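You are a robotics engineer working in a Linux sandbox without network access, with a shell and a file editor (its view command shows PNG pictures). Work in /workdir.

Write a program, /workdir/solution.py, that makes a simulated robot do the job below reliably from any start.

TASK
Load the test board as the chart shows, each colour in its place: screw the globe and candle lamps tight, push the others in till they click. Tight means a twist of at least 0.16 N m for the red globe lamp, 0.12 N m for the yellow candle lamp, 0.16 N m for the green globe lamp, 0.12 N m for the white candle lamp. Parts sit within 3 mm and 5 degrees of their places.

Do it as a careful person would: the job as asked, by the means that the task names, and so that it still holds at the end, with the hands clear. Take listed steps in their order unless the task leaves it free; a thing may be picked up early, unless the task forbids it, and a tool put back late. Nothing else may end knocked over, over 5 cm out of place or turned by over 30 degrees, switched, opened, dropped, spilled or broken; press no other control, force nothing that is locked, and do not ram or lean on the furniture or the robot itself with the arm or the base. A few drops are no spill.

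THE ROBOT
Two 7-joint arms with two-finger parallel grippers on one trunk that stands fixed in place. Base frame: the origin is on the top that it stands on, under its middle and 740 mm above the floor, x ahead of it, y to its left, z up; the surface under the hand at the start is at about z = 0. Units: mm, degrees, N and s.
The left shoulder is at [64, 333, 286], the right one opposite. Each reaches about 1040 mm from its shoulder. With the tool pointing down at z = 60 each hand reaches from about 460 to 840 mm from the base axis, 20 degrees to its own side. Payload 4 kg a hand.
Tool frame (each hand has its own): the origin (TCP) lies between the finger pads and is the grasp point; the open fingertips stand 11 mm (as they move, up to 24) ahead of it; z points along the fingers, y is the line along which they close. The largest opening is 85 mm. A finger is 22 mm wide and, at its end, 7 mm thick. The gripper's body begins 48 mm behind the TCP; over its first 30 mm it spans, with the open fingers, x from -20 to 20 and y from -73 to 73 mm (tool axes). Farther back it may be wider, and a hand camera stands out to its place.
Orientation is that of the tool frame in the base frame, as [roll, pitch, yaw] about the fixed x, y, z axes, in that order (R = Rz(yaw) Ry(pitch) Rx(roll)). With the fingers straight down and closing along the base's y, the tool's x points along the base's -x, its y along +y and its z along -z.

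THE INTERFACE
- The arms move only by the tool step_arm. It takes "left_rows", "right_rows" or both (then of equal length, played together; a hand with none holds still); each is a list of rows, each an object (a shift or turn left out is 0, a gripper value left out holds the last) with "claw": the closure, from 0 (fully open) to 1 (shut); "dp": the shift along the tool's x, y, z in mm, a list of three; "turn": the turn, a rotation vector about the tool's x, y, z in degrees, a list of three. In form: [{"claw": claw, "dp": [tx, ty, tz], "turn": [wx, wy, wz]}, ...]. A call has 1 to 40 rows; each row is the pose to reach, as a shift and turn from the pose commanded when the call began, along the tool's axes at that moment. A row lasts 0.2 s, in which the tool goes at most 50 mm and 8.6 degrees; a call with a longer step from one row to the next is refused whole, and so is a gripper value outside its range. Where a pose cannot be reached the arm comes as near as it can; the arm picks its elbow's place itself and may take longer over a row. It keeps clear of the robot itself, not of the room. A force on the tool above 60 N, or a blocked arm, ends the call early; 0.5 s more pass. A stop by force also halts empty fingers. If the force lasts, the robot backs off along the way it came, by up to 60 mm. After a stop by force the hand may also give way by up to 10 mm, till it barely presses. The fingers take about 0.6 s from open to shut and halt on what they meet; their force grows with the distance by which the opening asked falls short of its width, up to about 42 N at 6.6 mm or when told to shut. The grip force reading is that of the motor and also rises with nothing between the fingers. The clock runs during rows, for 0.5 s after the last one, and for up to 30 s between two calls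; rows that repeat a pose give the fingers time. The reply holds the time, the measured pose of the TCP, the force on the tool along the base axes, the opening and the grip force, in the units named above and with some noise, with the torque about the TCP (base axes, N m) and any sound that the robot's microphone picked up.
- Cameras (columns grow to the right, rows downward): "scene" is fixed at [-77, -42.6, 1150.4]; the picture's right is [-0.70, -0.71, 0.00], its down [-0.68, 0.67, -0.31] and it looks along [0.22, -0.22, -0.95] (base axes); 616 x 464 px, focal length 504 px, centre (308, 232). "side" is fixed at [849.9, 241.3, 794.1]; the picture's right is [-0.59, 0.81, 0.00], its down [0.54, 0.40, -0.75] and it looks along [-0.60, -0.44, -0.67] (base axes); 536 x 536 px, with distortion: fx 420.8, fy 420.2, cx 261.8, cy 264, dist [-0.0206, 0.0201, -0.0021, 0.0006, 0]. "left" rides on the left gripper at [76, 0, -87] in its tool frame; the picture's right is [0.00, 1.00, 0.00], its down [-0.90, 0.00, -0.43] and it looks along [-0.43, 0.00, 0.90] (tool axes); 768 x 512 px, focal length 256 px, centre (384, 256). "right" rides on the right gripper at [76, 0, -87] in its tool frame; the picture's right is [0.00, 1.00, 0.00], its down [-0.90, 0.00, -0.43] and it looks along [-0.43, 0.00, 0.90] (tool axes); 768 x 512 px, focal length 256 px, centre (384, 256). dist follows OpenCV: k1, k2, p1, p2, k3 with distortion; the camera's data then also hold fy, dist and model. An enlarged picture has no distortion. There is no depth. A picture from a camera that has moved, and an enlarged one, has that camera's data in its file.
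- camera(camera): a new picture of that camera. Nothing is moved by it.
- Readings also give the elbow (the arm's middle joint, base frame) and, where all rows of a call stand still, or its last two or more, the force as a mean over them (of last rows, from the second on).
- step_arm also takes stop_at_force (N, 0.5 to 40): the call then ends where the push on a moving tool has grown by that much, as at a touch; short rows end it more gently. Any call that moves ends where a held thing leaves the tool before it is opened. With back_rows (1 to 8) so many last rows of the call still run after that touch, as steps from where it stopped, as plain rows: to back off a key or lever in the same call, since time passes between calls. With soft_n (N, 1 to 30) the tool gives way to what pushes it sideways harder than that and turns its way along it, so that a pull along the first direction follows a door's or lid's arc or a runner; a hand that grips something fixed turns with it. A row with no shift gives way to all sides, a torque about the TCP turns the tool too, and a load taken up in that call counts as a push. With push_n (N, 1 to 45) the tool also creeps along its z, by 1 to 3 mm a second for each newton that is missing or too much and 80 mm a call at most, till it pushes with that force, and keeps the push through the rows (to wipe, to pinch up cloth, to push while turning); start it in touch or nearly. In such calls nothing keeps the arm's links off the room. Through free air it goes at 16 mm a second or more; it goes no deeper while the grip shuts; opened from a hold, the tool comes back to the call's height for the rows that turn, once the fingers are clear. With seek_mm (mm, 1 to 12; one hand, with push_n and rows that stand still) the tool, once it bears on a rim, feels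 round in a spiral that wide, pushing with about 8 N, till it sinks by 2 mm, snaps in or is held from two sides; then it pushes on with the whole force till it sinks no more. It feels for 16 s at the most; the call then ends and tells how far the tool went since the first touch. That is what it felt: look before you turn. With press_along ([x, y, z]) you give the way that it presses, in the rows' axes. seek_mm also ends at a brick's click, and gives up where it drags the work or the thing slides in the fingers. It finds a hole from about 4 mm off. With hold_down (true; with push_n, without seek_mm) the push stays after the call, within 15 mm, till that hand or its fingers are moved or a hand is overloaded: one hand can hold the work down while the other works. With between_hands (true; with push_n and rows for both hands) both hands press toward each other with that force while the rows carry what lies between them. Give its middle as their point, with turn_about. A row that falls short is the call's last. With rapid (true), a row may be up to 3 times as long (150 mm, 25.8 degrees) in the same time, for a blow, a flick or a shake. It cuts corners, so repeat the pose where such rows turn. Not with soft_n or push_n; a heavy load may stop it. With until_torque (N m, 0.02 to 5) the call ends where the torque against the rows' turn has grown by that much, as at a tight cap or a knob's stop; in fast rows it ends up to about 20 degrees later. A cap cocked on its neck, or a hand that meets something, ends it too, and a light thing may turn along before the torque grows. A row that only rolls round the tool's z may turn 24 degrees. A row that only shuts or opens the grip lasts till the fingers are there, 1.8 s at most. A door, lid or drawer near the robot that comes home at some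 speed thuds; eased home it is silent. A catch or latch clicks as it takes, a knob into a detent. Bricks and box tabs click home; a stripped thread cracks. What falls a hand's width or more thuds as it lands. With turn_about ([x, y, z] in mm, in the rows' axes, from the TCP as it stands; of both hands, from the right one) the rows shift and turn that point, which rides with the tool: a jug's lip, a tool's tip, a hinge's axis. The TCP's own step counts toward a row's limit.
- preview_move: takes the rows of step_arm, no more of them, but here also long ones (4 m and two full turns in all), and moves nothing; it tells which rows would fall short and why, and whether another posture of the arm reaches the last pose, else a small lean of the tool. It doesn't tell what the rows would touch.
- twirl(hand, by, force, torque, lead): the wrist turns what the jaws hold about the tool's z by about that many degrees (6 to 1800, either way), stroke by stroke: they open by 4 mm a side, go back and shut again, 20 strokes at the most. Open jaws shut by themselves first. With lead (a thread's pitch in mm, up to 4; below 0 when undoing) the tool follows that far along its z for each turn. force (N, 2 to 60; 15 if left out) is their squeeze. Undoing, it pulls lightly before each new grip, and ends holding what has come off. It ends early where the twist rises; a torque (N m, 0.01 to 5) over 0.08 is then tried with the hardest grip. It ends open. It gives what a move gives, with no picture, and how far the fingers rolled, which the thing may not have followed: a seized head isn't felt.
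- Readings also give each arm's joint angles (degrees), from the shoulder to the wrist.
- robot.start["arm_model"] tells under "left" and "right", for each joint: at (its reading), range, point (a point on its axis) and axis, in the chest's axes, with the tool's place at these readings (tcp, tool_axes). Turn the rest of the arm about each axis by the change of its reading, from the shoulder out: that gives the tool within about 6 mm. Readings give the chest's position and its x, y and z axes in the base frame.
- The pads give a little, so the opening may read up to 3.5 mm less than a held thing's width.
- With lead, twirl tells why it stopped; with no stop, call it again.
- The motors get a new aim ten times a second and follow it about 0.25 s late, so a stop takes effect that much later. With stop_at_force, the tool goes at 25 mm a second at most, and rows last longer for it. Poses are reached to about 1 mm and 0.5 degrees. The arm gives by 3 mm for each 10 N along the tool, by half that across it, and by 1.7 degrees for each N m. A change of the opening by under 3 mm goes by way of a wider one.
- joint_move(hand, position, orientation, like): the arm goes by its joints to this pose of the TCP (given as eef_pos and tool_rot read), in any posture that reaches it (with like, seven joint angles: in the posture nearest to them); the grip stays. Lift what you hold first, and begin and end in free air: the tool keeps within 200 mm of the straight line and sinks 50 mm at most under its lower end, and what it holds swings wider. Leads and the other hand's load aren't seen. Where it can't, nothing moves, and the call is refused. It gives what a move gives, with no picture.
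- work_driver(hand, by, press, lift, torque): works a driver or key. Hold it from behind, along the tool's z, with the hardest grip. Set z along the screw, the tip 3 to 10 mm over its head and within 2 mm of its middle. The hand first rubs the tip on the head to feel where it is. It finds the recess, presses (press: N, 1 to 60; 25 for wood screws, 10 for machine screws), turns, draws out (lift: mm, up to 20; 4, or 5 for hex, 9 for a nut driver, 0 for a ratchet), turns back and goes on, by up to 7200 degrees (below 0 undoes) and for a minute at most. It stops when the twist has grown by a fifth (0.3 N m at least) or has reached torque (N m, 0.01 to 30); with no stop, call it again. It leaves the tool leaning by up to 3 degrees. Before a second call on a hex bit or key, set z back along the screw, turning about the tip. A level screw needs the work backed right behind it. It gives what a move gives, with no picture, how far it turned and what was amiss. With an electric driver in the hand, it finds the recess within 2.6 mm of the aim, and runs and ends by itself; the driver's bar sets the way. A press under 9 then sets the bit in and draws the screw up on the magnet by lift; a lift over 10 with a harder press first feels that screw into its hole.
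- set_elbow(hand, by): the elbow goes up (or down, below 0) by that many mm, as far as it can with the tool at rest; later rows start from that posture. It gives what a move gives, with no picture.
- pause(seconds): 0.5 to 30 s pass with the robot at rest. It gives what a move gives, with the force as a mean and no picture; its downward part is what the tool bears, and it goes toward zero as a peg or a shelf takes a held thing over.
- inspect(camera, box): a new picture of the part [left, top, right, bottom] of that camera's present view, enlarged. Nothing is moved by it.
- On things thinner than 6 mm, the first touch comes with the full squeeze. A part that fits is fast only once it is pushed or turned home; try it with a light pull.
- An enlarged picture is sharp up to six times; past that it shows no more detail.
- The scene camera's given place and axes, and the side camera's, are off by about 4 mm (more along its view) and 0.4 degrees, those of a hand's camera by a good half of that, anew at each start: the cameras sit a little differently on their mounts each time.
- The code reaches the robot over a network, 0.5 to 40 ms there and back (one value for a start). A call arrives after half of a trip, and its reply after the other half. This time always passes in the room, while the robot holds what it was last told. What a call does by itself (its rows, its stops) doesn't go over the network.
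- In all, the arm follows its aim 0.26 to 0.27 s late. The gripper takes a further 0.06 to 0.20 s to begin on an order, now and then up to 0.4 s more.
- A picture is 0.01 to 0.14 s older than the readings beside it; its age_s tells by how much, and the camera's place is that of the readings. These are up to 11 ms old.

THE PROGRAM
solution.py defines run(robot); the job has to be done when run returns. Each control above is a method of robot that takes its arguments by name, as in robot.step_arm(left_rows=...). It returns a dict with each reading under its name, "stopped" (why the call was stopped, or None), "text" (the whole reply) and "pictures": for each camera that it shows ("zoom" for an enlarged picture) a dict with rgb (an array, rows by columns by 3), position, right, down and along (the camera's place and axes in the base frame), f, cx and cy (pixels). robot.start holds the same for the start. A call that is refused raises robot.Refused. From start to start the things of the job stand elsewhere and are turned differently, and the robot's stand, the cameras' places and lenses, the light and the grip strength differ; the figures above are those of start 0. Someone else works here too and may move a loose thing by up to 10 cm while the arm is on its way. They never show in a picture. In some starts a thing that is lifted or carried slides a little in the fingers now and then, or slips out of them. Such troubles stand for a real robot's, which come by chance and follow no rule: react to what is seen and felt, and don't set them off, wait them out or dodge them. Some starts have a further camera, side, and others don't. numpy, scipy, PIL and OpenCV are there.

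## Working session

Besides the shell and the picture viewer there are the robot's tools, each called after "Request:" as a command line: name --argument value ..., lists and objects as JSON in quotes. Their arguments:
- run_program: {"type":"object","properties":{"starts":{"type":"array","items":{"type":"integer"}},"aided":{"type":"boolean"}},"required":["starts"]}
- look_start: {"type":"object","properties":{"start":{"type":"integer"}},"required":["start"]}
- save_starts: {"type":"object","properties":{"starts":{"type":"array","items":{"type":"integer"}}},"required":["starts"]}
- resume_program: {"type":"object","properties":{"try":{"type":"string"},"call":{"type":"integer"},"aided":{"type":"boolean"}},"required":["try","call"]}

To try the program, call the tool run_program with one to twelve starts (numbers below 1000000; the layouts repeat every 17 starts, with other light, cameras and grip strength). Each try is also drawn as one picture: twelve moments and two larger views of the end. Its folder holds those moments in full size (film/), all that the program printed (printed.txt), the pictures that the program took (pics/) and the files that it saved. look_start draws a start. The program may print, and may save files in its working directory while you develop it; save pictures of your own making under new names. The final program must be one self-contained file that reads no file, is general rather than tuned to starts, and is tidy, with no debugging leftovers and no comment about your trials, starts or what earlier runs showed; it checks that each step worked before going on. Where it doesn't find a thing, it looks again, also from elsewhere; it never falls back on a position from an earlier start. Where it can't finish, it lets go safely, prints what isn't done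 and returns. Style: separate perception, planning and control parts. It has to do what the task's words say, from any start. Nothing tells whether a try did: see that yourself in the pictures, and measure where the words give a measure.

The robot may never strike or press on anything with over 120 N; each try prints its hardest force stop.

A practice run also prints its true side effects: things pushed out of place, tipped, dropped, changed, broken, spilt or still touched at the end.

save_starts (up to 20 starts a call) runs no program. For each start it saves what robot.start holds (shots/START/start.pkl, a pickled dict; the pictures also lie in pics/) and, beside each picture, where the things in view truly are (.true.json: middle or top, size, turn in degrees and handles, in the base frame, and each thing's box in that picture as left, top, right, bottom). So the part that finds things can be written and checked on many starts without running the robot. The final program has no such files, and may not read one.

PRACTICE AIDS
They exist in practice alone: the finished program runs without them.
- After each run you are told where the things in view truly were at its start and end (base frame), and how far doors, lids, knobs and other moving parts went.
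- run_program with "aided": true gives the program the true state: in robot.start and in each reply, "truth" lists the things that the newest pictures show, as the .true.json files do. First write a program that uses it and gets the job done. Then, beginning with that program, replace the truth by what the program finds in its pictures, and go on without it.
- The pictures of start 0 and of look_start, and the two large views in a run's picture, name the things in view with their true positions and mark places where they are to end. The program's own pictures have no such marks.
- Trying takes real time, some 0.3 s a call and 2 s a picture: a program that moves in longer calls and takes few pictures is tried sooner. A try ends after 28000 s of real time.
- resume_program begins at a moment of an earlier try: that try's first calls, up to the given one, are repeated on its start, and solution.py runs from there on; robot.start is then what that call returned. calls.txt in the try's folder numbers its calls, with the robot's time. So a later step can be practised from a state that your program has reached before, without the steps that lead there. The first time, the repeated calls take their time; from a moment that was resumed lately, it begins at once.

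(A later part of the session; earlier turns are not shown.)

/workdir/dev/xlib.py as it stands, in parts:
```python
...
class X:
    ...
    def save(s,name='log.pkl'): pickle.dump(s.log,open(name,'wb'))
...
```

Request:
run_program --starts '[34024,34025,34026,34027,34028,34029,34030,34031,34032,34033]'

```text
start 34024: the program ran to its end; ended at 685 s after 491 calls; force stops 0; side effects: none; picture: runs/043_start34024/film.png
truly, at the start (base frame, mm): blue spot lamp middle [169.0, -330.0, 24.0], turned 44.0 degrees; orange spot lamp middle [288.0, 451.0, 30.0], turned -158.0 degrees; pink capsule lamp middle [221.0, -223.0, 29.0], turned 41.0 degrees; purple capsule lamp middle [408.0, 165.0, 29.0], turned 20.0 degrees; red globe lamp middle [129.0, -216.0, 44.0], turned -45.0 degrees; yellow candle lamp middle [469.0, 436.0, 47.0], turned -135.0 degrees; green globe lamp middle [101.0, 167.0, 44.0], turned 76.0 degrees; white candle lamp middle [440.0, -318.0, 47.0], turned -109.0 degrees; black tube lamp middle [264.0, 294.0, 57.0], turned 146.0 degrees; teal tube lamp middle [365.0, -353.0, 57.0], turned 47.0 degrees; parts crate middle [620.0, -410.0, 45.0], turned -92.0 degrees; loading chart middle [544.0, -46.0, 133.0], turned -88.0 degrees; lamp carrier middle [310.0, -265.0, 13.0], turned -90.0 degrees; lamp carrier middle [310.0, 365.0, 13.0], turned -90.0 degrees
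truly, at the end (base frame, mm): blue spot lamp middle [249.0, 80.0, 52.0], turned -90.0 degrees; orange spot lamp middle [249.0, -40.0, 52.0], turned 91.0 degrees; pink capsule lamp middle [249.0, 140.0, 57.0], turned 90.0 degrees; purple capsule lamp middle [249.0, 20.0, 57.0], turned -89.0 degrees; red globe lamp middle [325.0, 176.0, 72.0], turned 7.0 degrees; yellow candle lamp middle [325.0, 92.0, 75.0], turned 177.0 degrees; green globe lamp middle [325.0, 8.0, 72.0], turned 41.0 degrees; white candle lamp middle [325.0, -76.0, 75.0], turned -67.0 degrees; black tube lamp middle [249.0, 200.0, 79.0], turned 90.0 degrees; teal tube lamp middle [249.0, -100.0, 79.0], turned 90.0 degrees
All lamps are in their sockets.

start 34025: the program ran to its end; ended at 687 s after 497 calls; force stops 0; side effects: none; picture: runs/043_start34025/film.png
truly, at the start (base frame, mm): blue spot lamp middle [156.0, -110.0, 24.0], turned -33.0 degrees; orange spot lamp middle [205.0, 535.0, 24.0], turned -2.0 degrees; pink capsule lamp middle [437.0, -235.0, 29.0], turned 158.0 degrees; purple capsule lamp middle [513.0, 641.0, 29.0], turned -92.0 degrees; red globe lamp middle [416.0, -20.0, 50.0], turned 100.0 degrees; yellow candle lamp middle [322.0, 484.0, 53.0], turned -63.0 degrees; green globe lamp middle [408.0, 388.0, 44.0], turned -169.0 degrees; white candle lamp middle [170.0, 45.0, 47.0], turned -123.0 degrees; black tube lamp middle [83.0, 611.0, 51.0], turned -44.0 degrees; teal tube lamp middle [215.0, -221.0, 51.0], turned 141.0 degrees; lamp carrier middle [338.0, 558.0, 13.0], turned -92.0 degrees; lamp carrier middle [350.0, -61.0, 13.0], turned -93.0 degrees; loading chart middle [573.0, 247.0, 133.0], turned -92.0 degrees; parts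 crate middle [620.0, -210.0, 45.0], turned -92.0 degrees
truly, at the end (base frame, mm): blue spot lamp middle [249.0, 280.0, 52.0], turned -90.0 degrees; orange spot lamp middle [249.0, 160.0, 52.0], turned -90.0 degrees; pink capsule lamp middle [249.0, 340.0, 57.0], turned -91.0 degrees; purple capsule lamp middle [249.0, 220.0, 57.0], turned -91.0 degrees; red globe lamp middle [325.0, 376.0, 72.0], turned 154.0 degrees; yellow candle lamp middle [325.0, 292.0, 75.0], turned -101.0 degrees; green globe lamp middle [325.0, 208.0, 72.0], turned -157.0 degrees; white candle lamp middle [325.0, 124.0, 75.0], turned -94.0 degrees; black tube lamp middle [249.0, 400.0, 79.0], turned -90.0 degrees; teal tube lamp middle [249.0, 100.0, 79.0], turned 90.0 degrees
All lamps are in their sockets.

start 34026: the program ran to its end; ended at 996 s after 714 calls; force stops 0; side effects: none; picture: runs/043_start34026/film.png
truly, at the start (base frame, mm): blue spot lamp middle [216.0, -360.0, 24.0], turned 84.0 degrees; orange spot lamp middle [212.0, 65.0, 24.0], turned -67.0 degrees; pink capsule lamp middle [556.0, -326.0, 29.0], turned 42.0 degrees; purple capsule lamp middle [209.0, 315.0, 29.0], turned -5.0 degrees; red globe lamp middle [337.0, -347.0, 36.0], turned -155.0 degrees; yellow candle lamp middle [506.0, 222.0, 47.0], turned -9.0 degrees; green globe lamp middle [403.0, 90.0, 44.0], turned -109.0 degrees; white candle lamp middle [238.0, -618.0, 47.0], turned 104.0 degrees; black tube lamp middle [421.0, 289.0, 51.0], turned 86.0 degrees; teal tube lamp middle [131.0, -510.0, 51.0], turned -143.0 degrees; loading chart middle [552.0, -45.0, 133.0], turned -90.0 degrees; lamp carrier middle [310.0, -465.0, 13.0], turned -90.0 degrees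; parts crate middle [620.0, -610.0, 45.0], turned -92.0 degrees; lamp carrier middle [310.0, 165.0, 13.0], turned -90.0 degrees
truly, at the end (base frame, mm): blue spot lamp middle [249.0, -120.0, 52.0], turned -90.0 degrees; orange spot lamp middle [249.0, -240.0, 52.0], turned 92.0 degrees; pink capsule lamp middle [249.0, -60.0, 57.0], turned 91.0 degrees; purple capsule lamp middle [249.0, -180.0, 57.0], turned 91.0 degrees; red globe lamp middle [325.0, -24.0, 72.0], turned 24.0 degrees; yellow candle lamp middle [325.0, -108.0, 75.0], turned -38.0 degrees; green globe lamp middle [325.0, -192.0, 72.0], turned -133.0 degrees; white candle lamp middle [325.0, -276.0, 75.0], turned 86.0 degrees; black tube lamp middle [249.0, 0.0, 79.0], turned 90.0 degrees; teal tube lamp middle [249.0, -300.0, 79.0], turned -90.0 degrees
Setback: the orange spot lamp could not be measured.
All lamps are in their sockets.

start 34027: the program ran to its end; ended at 883 s after 659 calls; force stops 0; side effects: none; picture: runs/043_start34027/film.png
truly, at the start (base frame, mm): blue spot lamp middle [205.0, -319.0, 30.0], turned -64.0 degrees; orange spot lamp middle [179.0, 421.0, 24.0], turned 92.0 degrees; pink capsule lamp middle [437.0, -404.0, 29.0], turned -144.0 degrees; purple capsule lamp middle [67.0, 63.0, 29.0], turned 164.0 degrees; red globe lamp middle [297.0, -179.0, 50.0], turned 119.0 degrees; yellow candle lamp middle [434.0, 420.0, 47.0], turned -112.0 degrees; green globe lamp middle [72.0, 220.0, 44.0], turned -164.0 degrees; white candle lamp middle [161.0, -117.0, 47.0], turned -10.0 degrees; black tube lamp middle [427.0, 480.0, 51.0], turned 89.0 degrees; teal tube lamp middle [464.0, -221.0, 51.0], turned 36.0 degrees; loading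 chart middle [561.0, 113.0, 133.0], turned -80.0 degrees; parts crate middle [620.0, -410.0, 45.0], turned -92.0 degrees; lamp carrier middle [310.0, 365.0, 13.0], turned -90.0 degrees; lamp carrier middle [272.0, -265.0, 13.0], turned -98.0 degrees
truly, at the end (base frame, mm): blue spot lamp middle [249.0, 80.0, 52.0], turned -90.0 degrees; orange spot lamp middle [249.0, -40.0, 52.0], turned -90.0 degrees; pink capsule lamp middle [249.0, 140.0, 57.0], turned -91.0 degrees; purple capsule lamp middle [249.0, 20.0, 57.0], turned -89.0 degrees; red globe lamp middle [325.0, 176.0, 72.0], turned 153.0 degrees; yellow candle lamp middle [325.0, 92.0, 75.0], turned -169.0 degrees; green globe lamp middle [325.0, 8.0, 72.0], turned 146.0 degrees; white candle lamp middle [325.0, -76.0, 75.0], turned 12.0 degrees; black tube lamp middle [249.0, 200.0, 79.0], turned 90.0 degrees; teal tube lamp middle [249.0, -100.0, 79.0], turned 90.0 degrees
All lamps are in their sockets.

start 34028: the program ran to its end; ended at 743 s after 515 calls; force stops 0; side effects: none; picture: runs/043_start34028/film.png
truly, at the start (base frame, mm): blue spot lamp middle [126.0, -187.0, 24.0], turned -1.0 degrees; orange spot lamp middle [309.0, 413.0, 30.0], turned 88.0 degrees; pink capsule lamp middle [407.0, 123.0, 29.0], turned -119.0 degrees; purple capsule lamp middle [420.0, 282.0, 29.0], turned -11.0 degrees; red globe lamp middle [404.0, -153.0, 44.0], turned 16.0 degrees; yellow candle lamp middle [374.0, 287.0, 47.0], turned 169.0 degrees; green globe lamp middle [344.0, 537.0, 44.0], turned -145.0 degrees; white candle lamp middle [180.0, 3.0, 47.0], turned 162.0 degrees; black tube lamp middle [423.0, 481.0, 51.0], turned -4.0 degrees; teal tube lamp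 middle [217.0, -155.0, 8.0], turned -178.0 degrees; lamp carrier middle [310.0, 415.0, 13.0], turned -90.0 degrees; loading chart middle [581.0, 77.0, 133.0], turned -100.0 degrees; lamp carrier middle [310.0, -215.0, 13.0], turned -90.0 degrees
truly, at the end (base frame, mm): blue spot lamp middle [249.0, 130.0, 52.0], turned 91.0 degrees; orange spot lamp middle [249.0, 10.0, 52.0], turned -90.0 degrees; pink capsule lamp middle [249.0, 190.0, 57.0], turned -90.0 degrees; purple capsule lamp middle [249.0, 70.0, 57.0], turned -91.0 degrees; red globe lamp middle [325.0, 226.0, 72.0], turned 54.0 degrees; yellow candle lamp middle [325.0, 142.0, 75.0], turned -156.0 degrees; green globe lamp middle [325.0, 58.0, 72.0], turned 138.0 degrees; white candle lamp middle [325.0, -26.0, 75.0], turned -180.0 degrees; black tube lamp middle [249.0, 250.0, 79.0], turned -90.0 degrees; teal tube lamp middle [249.0, -50.0, 79.0], turned -90.0 degrees
All lamps are in their sockets.

start 34029: the program ran to its end; ended at 757 s after 523 calls; force stops 0; side effects: none; picture: runs/043_start34029/film.png
truly, at the start (base frame, mm): blue spot lamp middle [393.0, 31.0, 24.0], turned 173.0 degrees; orange spot lamp middle [242.0, 557.0, 30.0], turned -40.0 degrees; pink capsule lamp middle [461.0, -88.0, 29.0], turned -12.0 degrees; purple capsule lamp middle [401.0, 434.0, 29.0], turned -55.0 degrees; red globe lamp middle [140.0, 175.0, 20.0], turned 102.0 degrees; yellow candle lamp middle [399.0, 350.0, 47.0], turned 16.0 degrees; green globe lamp middle [428.0, 505.0, 44.0], turned -148.0 degrees; white candle lamp middle [88.0, 42.0, 47.0], turned 82.0 degrees; black tube lamp middle [381.0, 280.0, 51.0], turned 61.0 degrees; teal tube lamp middle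 [154.0, 17.0, 51.0], turned 79.0 degrees; lamp carrier middle [268.0, 472.0, 13.0], turned -88.0 degrees; loading chart middle [556.0, 192.0, 133.0], turned -84.0 degrees; lamp carrier middle [310.0, -165.0, 13.0], turned -90.0 degrees
truly, at the end (base frame, mm): blue spot lamp middle [249.0, 180.0, 52.0], turned -89.0 degrees; orange spot lamp middle [249.0, 60.0, 52.0], turned -90.0 degrees; pink capsule lamp middle [249.0, 240.0, 57.0], turned 90.0 degrees; purple capsule lamp middle [249.0, 120.0, 57.0], turned -91.0 degrees; red globe lamp middle [325.0, 276.0, 72.0], turned 100.0 degrees; yellow candle lamp middle [325.0, 192.0, 75.0], turned -6.0 degrees; green globe lamp middle [325.0, 108.0, 72.0], turned 148.0 degrees; white candle lamp middle [325.0, 24.0, 75.0], turned 111.0 degrees; black tube lamp middle [249.0, 300.0, 79.0], turned 89.0 degrees; teal tube lamp middle [249.0, 0.0, 79.0], turned 90.0 degrees
All lamps are in their sockets.

start 34030: the program ran to its end; ended at 899 s after 648 calls; force stops 0; side effects: none; picture: runs/043_start34030/film.png
truly, at the start (base frame, mm): blue spot lamp middle [182.0, -546.0, 24.0], turned -113.0 degrees; orange spot lamp middle [513.0, 279.0, 24.0], turned 78.0 degrees; pink capsule lamp middle [206.0, -330.0, 29.0], turned -42.0 degrees; purple capsule lamp middle [362.0, 350.0, 35.0], turned 54.0 degrees; red globe lamp middle [403.0, 20.0, 44.0], turned -137.0 degrees; yellow candle lamp middle [156.0, 439.0, 47.0], turned 47.0 degrees; green globe lamp middle [172.0, 319.0, 44.0], turned -129.0 degrees; white candle lamp middle [291.0, -502.0, 47.0], turned 12.0 degrees; black tube lamp middle [434.0, 345.0, 51.0], turned -153.0 degrees; teal tube lamp middle [406.0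, -349.0, 51.0], turned -144.0 degrees; parts crate middle [620.0, -510.0, 45.0], turned -92.0 degrees; loading chart middle [594.0, -95.0, 133.0], turned -102.0 degrees; lamp carrier middle [310.0, -365.0, 13.0], turned -90.0 degrees; lamp carrier middle [310.0, 265.0, 13.0], turned -90.0 degrees
truly, at the end (base frame, mm): blue spot lamp middle [249.0, -20.0, 52.0], turned 91.0 degrees; orange spot lamp middle [249.0, -140.0, 52.0], turned 91.0 degrees; pink capsule lamp middle [249.0, 40.0, 57.0], turned -91.0 degrees; purple capsule lamp middle [249.0, -80.0, 57.0], turned -91.0 degrees; red globe lamp middle [325.0, 76.0, 72.0], turned -141.0 degrees; yellow candle lamp middle [325.0, -8.0, 75.0], turned 64.0 degrees; green globe lamp middle [325.0, -92.0, 72.0], turned 52.0 degrees; white candle lamp middle [325.0, -176.0, 75.0], turned 0.0 degrees; black tube lamp middle [249.0, 100.0, 79.0], turned 90.0 degrees; teal tube lamp middle [249.0, -200.0, 79.0], turned -90.0 degrees
All lamps are in their sockets.

start 34031: the program ran to its end; ended at 747 s after 506 calls; force stops 0; side effects: none; picture: runs/043_start34031/film.png
truly, at the start (base frame, mm): blue spot lamp middle [278.0, -345.0, 24.0], turned -119.0 degrees; orange spot lamp middle [504.0, 399.0, 24.0], turned -164.0 degrees; pink capsule lamp middle [441.0, -45.0, 29.0], turned 44.0 degrees; purple capsule lamp middle [431.0, 346.0, 29.0], turned -39.0 degrees; red globe lamp middle [155.0, -257.0, 44.0], turned -45.0 degrees; yellow candle lamp middle [451.0, 596.0, 47.0], turned -91.0 degrees; green globe lamp middle [170.0, 383.0, 44.0], turned 134.0 degrees; white candle lamp middle [426.0, 76.0, 47.0], turned 133.0 degrees; black tube lamp middle [341.0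, 624.0, 8.0], turned -175.0 degrees; teal tube lamp middle [279.0, -194.0, 57.0], turned -13.0 degrees; loading chart middle [584.0, 89.0, 133.0], turned -86.0 degrees; lamp carrier middle [280.0, -151.0, 13.0], turned -90.0 degrees; lamp carrier middle [310.0, 465.0, 13.0], turned -90.0 degrees
truly, at the end (base frame, mm): blue spot lamp middle [249.0, 180.0, 52.0], turned 90.0 degrees; orange spot lamp middle [249.0, 60.0, 52.0], turned 90.0 degrees; pink capsule lamp middle [249.0, 240.0, 57.0], turned 91.0 degrees; purple capsule lamp middle [249.0, 120.0, 57.0], turned -90.0 degrees; red globe lamp middle [325.0, 276.0, 72.0], turned 39.0 degrees; yellow candle lamp middle [325.0, 192.0, 75.0], turned 119.0 degrees; green globe lamp middle [325.0, 108.0, 72.0], turned -1.0 degrees; white candle lamp middle [325.0, 24.0, 75.0], turned 136.0 degrees; black tube lamp middle [249.0, 300.0, 79.0], turned 90.0 degrees; teal tube lamp middle [249.0, 0.0, 79.0], turned 90.0 degrees
All lamps are in their sockets.

start 34032: the program ran to its end; ended at 767 s after 546 calls; force stops 0; side effects: none; picture: runs/043_start34032/film.png
truly, at the start (base frame, mm): blue spot lamp middle [320.0, -178.0, 30.0], turned 135.0 degrees; orange spot lamp middle [147.0, 256.0, 24.0], turned 104.0 degrees; pink capsule lamp middle [136.0, -103.0, 29.0], turned -43.0 degrees; purple capsule lamp middle [204.0, 468.0, 29.0], turned 140.0 degrees; red globe lamp middle [254.0, -424.0, 44.0], turned -159.0 degrees; yellow candle lamp middle [438.0, 384.0, 47.0], turned -167.0 degrees; green globe lamp middle [422.0, 297.0, 20.0], turned -98.0 degrees; white candle lamp middle [424.0, -335.0, 47.0], turned 79.0 degrees; black tube lamp middle [313.0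, 351.0, 57.0], turned 32.0 degrees; teal tube lamp middle [112.0, -165.0, 51.0], turned 126.0 degrees; loading chart middle [536.0, -34.0, 133.0], turned -80.0 degrees; lamp carrier middle [310.0, -265.0, 13.0], turned -90.0 degrees; lamp carrier middle [310.0, 365.0, 13.0], turned -90.0 degrees; parts crate middle [620.0, -410.0, 45.0], turned -92.0 degrees
truly, at the end (base frame, mm): blue spot lamp middle [249.0, 80.0, 52.0], turned 91.0 degrees; orange spot lamp middle [249.0, -40.0, 52.0], turned 91.0 degrees; pink capsule lamp middle [249.0, 140.0, 57.0], turned -89.0 degrees; purple capsule lamp middle [249.0, 20.0, 57.0], turned 90.0 degrees; red globe lamp middle [325.0, 176.0, 72.0], turned 19.0 degrees; yellow candle lamp middle [325.0, 92.0, 75.0], turned 142.0 degrees; green globe lamp middle [325.0, 8.0, 72.0], turned -151.0 degrees; white candle lamp middle [325.0, -76.0, 75.0], turned 131.0 degrees; black tube lamp middle [249.0, 200.0, 79.0], turned -90.0 degrees; teal tube lamp middle [249.0, -100.0, 79.0], turned 90.0 degrees
All lamps are in their sockets.

start 34033: the program ran to its end; ended at 1015 s after 686 calls; force stops 0; side effects: none; picture: runs/043_start34033/film.png
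truly, at the start (base frame, mm): blue spot lamp middle [288.0, -355.0, 17.0], turned -40.0 degrees; orange spot lamp middle [386.0, 175.0, 24.0], turned 104.0 degrees; pink capsule lamp middle [152.0, -76.0, 29.0], turned 166.0 degrees; purple capsule lamp middle [145.0, 370.0, 29.0], turned 110.0 degrees; red globe lamp middle [320.0, -213.0, 44.0], turned -56.0 degrees; yellow candle lamp middle [115.0, 126.0, 47.0], turned 157.0 degrees; green globe lamp middle [450.0, 287.0, 44.0], turned 79.0 degrees; white candle lamp middle [228.0, -396.0, 47.0], turned 15.0 degrees; black tube lamp middle [141.0, 271.0, 51.0], turned -59.0 degrees; teal tube lamp middle [234.0, -279.0, 51.0], turned 53.0 degrees; lamp carrier middle [310.0, 315.0, 13.0], turned -90.0 degrees; loading chart middle [585.0, -82.0, 133.0], turned -82.0 degrees; lamp carrier middle [362.0, -328.0, 13.0], turned -94.0 degrees; parts crate middle [620.0, -460.0, 45.0], turned -92.0 degrees
truly, at the end (base frame, mm): blue spot lamp middle [249.0, 30.0, 52.0], turned -89.0 degrees; orange spot lamp middle [249.0, -90.0, 52.0], turned 89.0 degrees; pink capsule lamp middle [249.0, 90.0, 57.0], turned -89.0 degrees; purple capsule lamp middle [249.0, -30.0, 57.0], turned -91.0 degrees; red globe lamp middle [325.0, 126.0, 72.0], turned -22.0 degrees; yellow candle lamp middle [325.0, 42.0, 75.0], turned 136.0 degrees; green globe lamp middle [325.0, -42.0, 72.0], turned 40.0 degrees; white candle lamp middle [325.0, -126.0, 75.0], turned 159.0 degrees; black tube lamp middle [249.0, 150.0, 79.0], turned 90.0 degrees; teal tube lamp middle [249.0, -150.0, 79.0], turned 90.0 degrees
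Setback: the blue spot lamp is no longer where it was.
All lamps are in their sockets.
```

```bash
cd /workdir; md5sum solution.py; for s in 34026 34033; do echo "== $s"; cat runs/043_start$s/printed.txt | head -40; done; echo; grep -il -E "thud|crack" runs/043_start*/calls.txt; head -5 runs/043_start34033/calls.txt; grep -n -E "open\(|np\.load|pickle|imwrite|truth" solution.py
```

```text
c969d9fd9e0734411fb5f6af056dce3b  solution.py
== 34026
Setback: the orange spot lamp could not be measured.
All lamps are in their sockets.
== 34033
Setback: the blue spot lamp is no longer where it was.
All lamps are in their sockets.

1 1.4 s step_arm
2 2.1 s step_arm
3 2.1 s camera
4 2.2 s camera
5 2.2 s camera
```

View /workdir/runs/043_start34033/film.png

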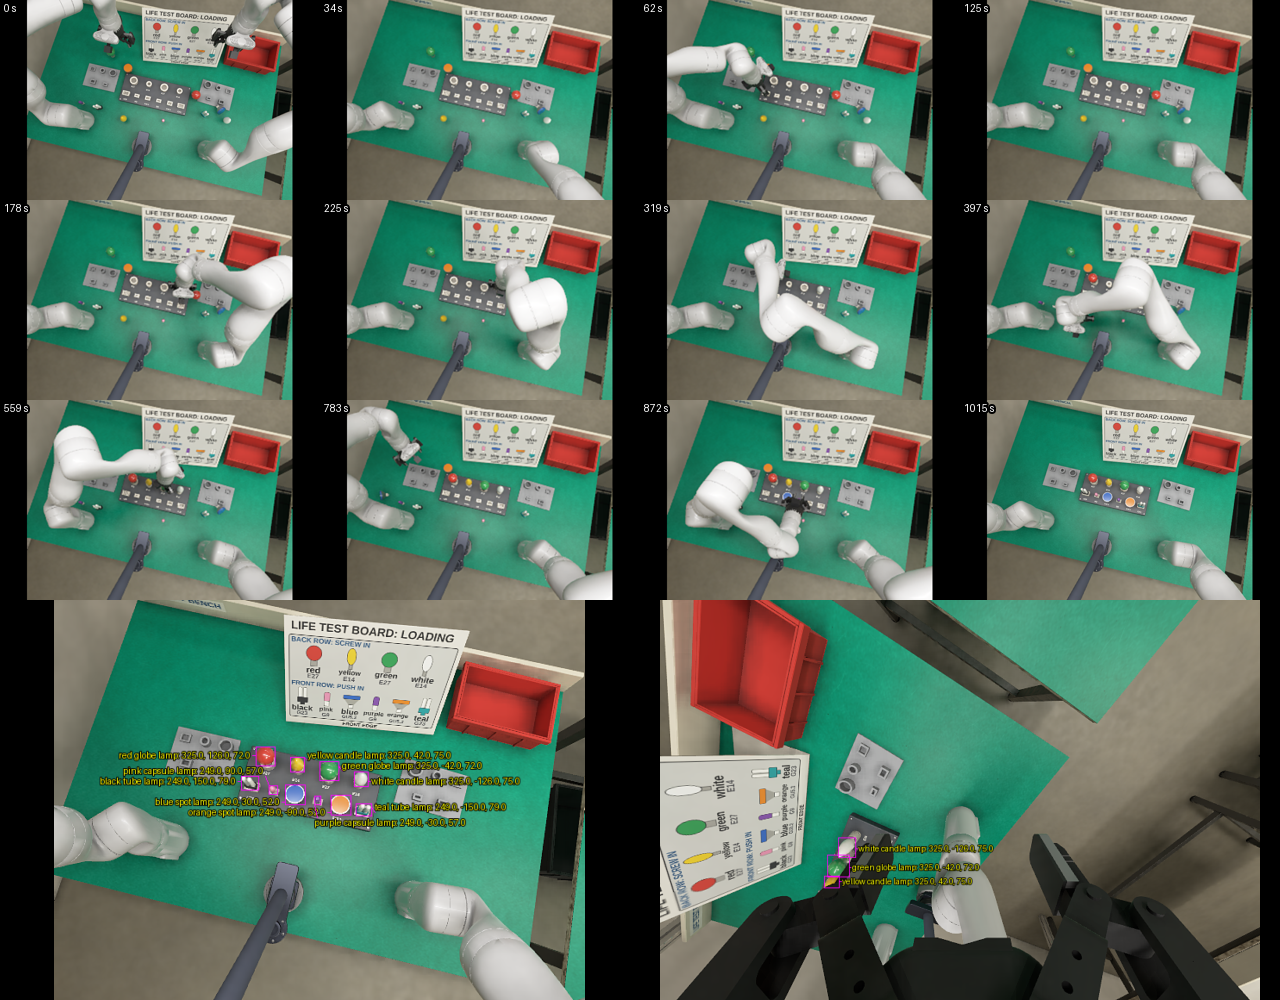

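```bash
cd /workdir; ls runs/043_start34033/film/; python - <<'E'
import glob
from PIL import Image, ImageDraw
fs=sorted(glob.glob('runs/043_start34033/film/*'))[:12]
W=Image.new('RGB',(4*400,3*340))
for i,f in enumerate(fs):
    im=Image.open(f).convert('RGB'); w,h=im.size
    c=im.crop((int(w*.55),int(h*.35),int(w*.87),int(h*.72))).resize((400,340),Image.LANCZOS)
    ImageDraw.Draw(c).text((4,4),f.split('/')[-1],fill='yellow')
    W.paste(c,((i%4)*400,(i//4)*340))
W.save('/tmp/blue_34033.png')
E
```

```text
00_0s.png
01_34s.png
02_62s.png
03_125s.png
04_178s.png
05_225s.png
06_319s.png
07_397s.png
08_559s.png
09_783s.png
10_872s.png
11_1015s.png
```

View /tmp/blue_34033.png

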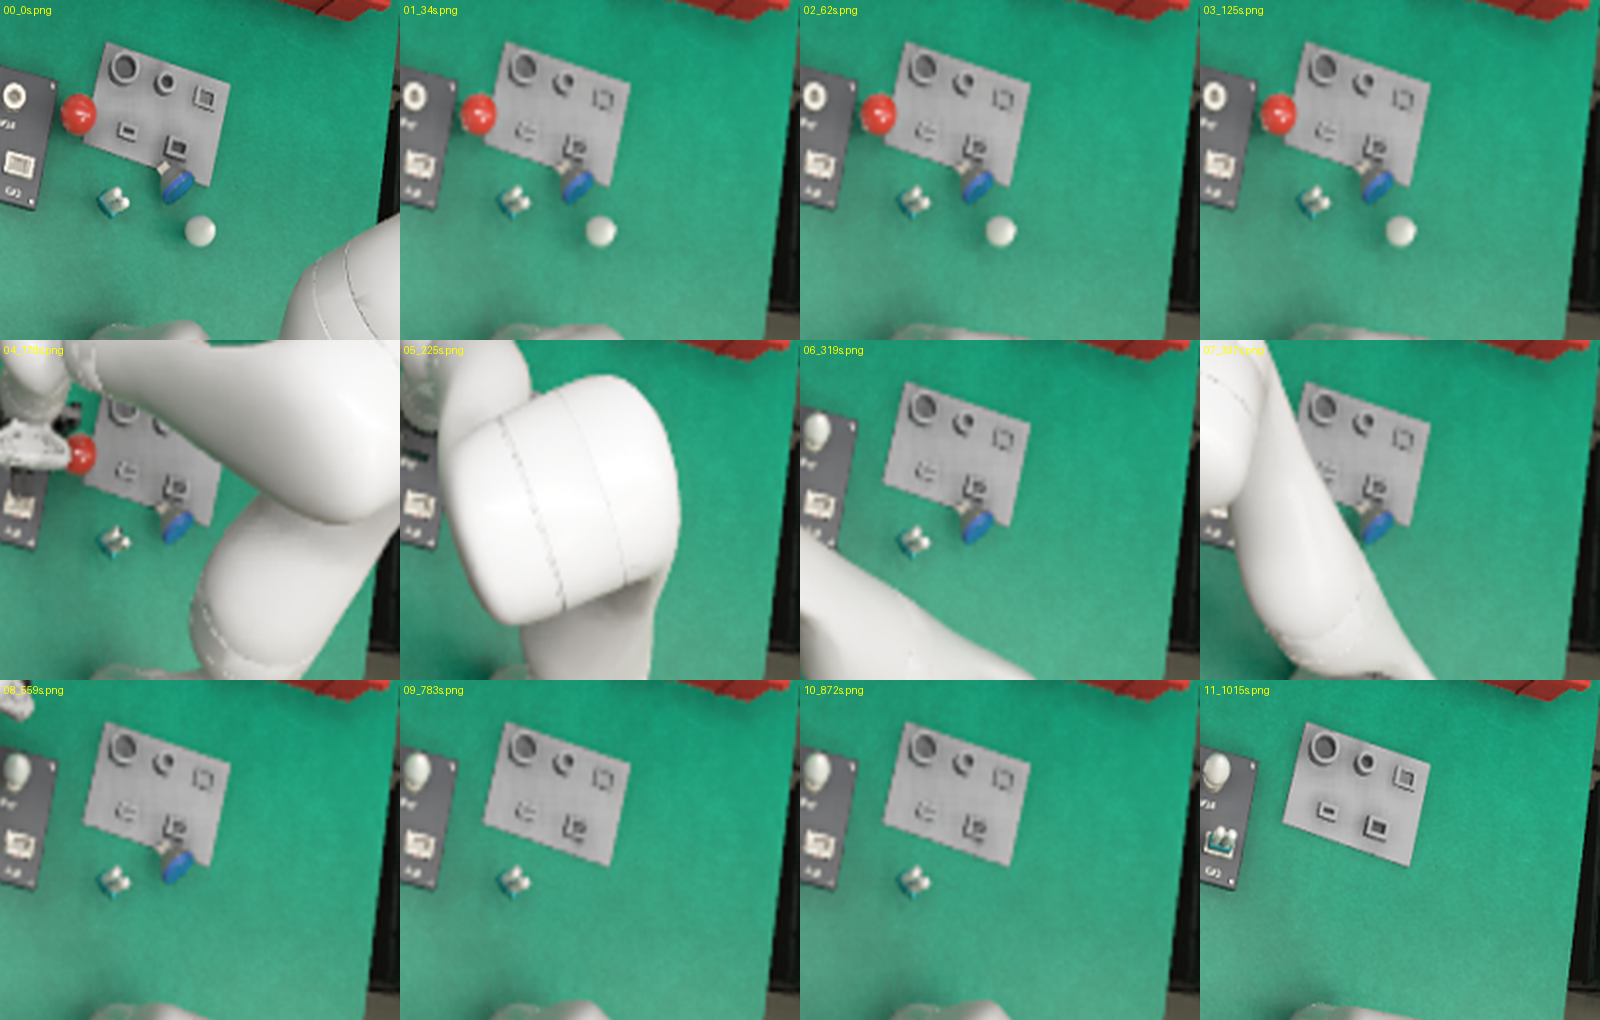

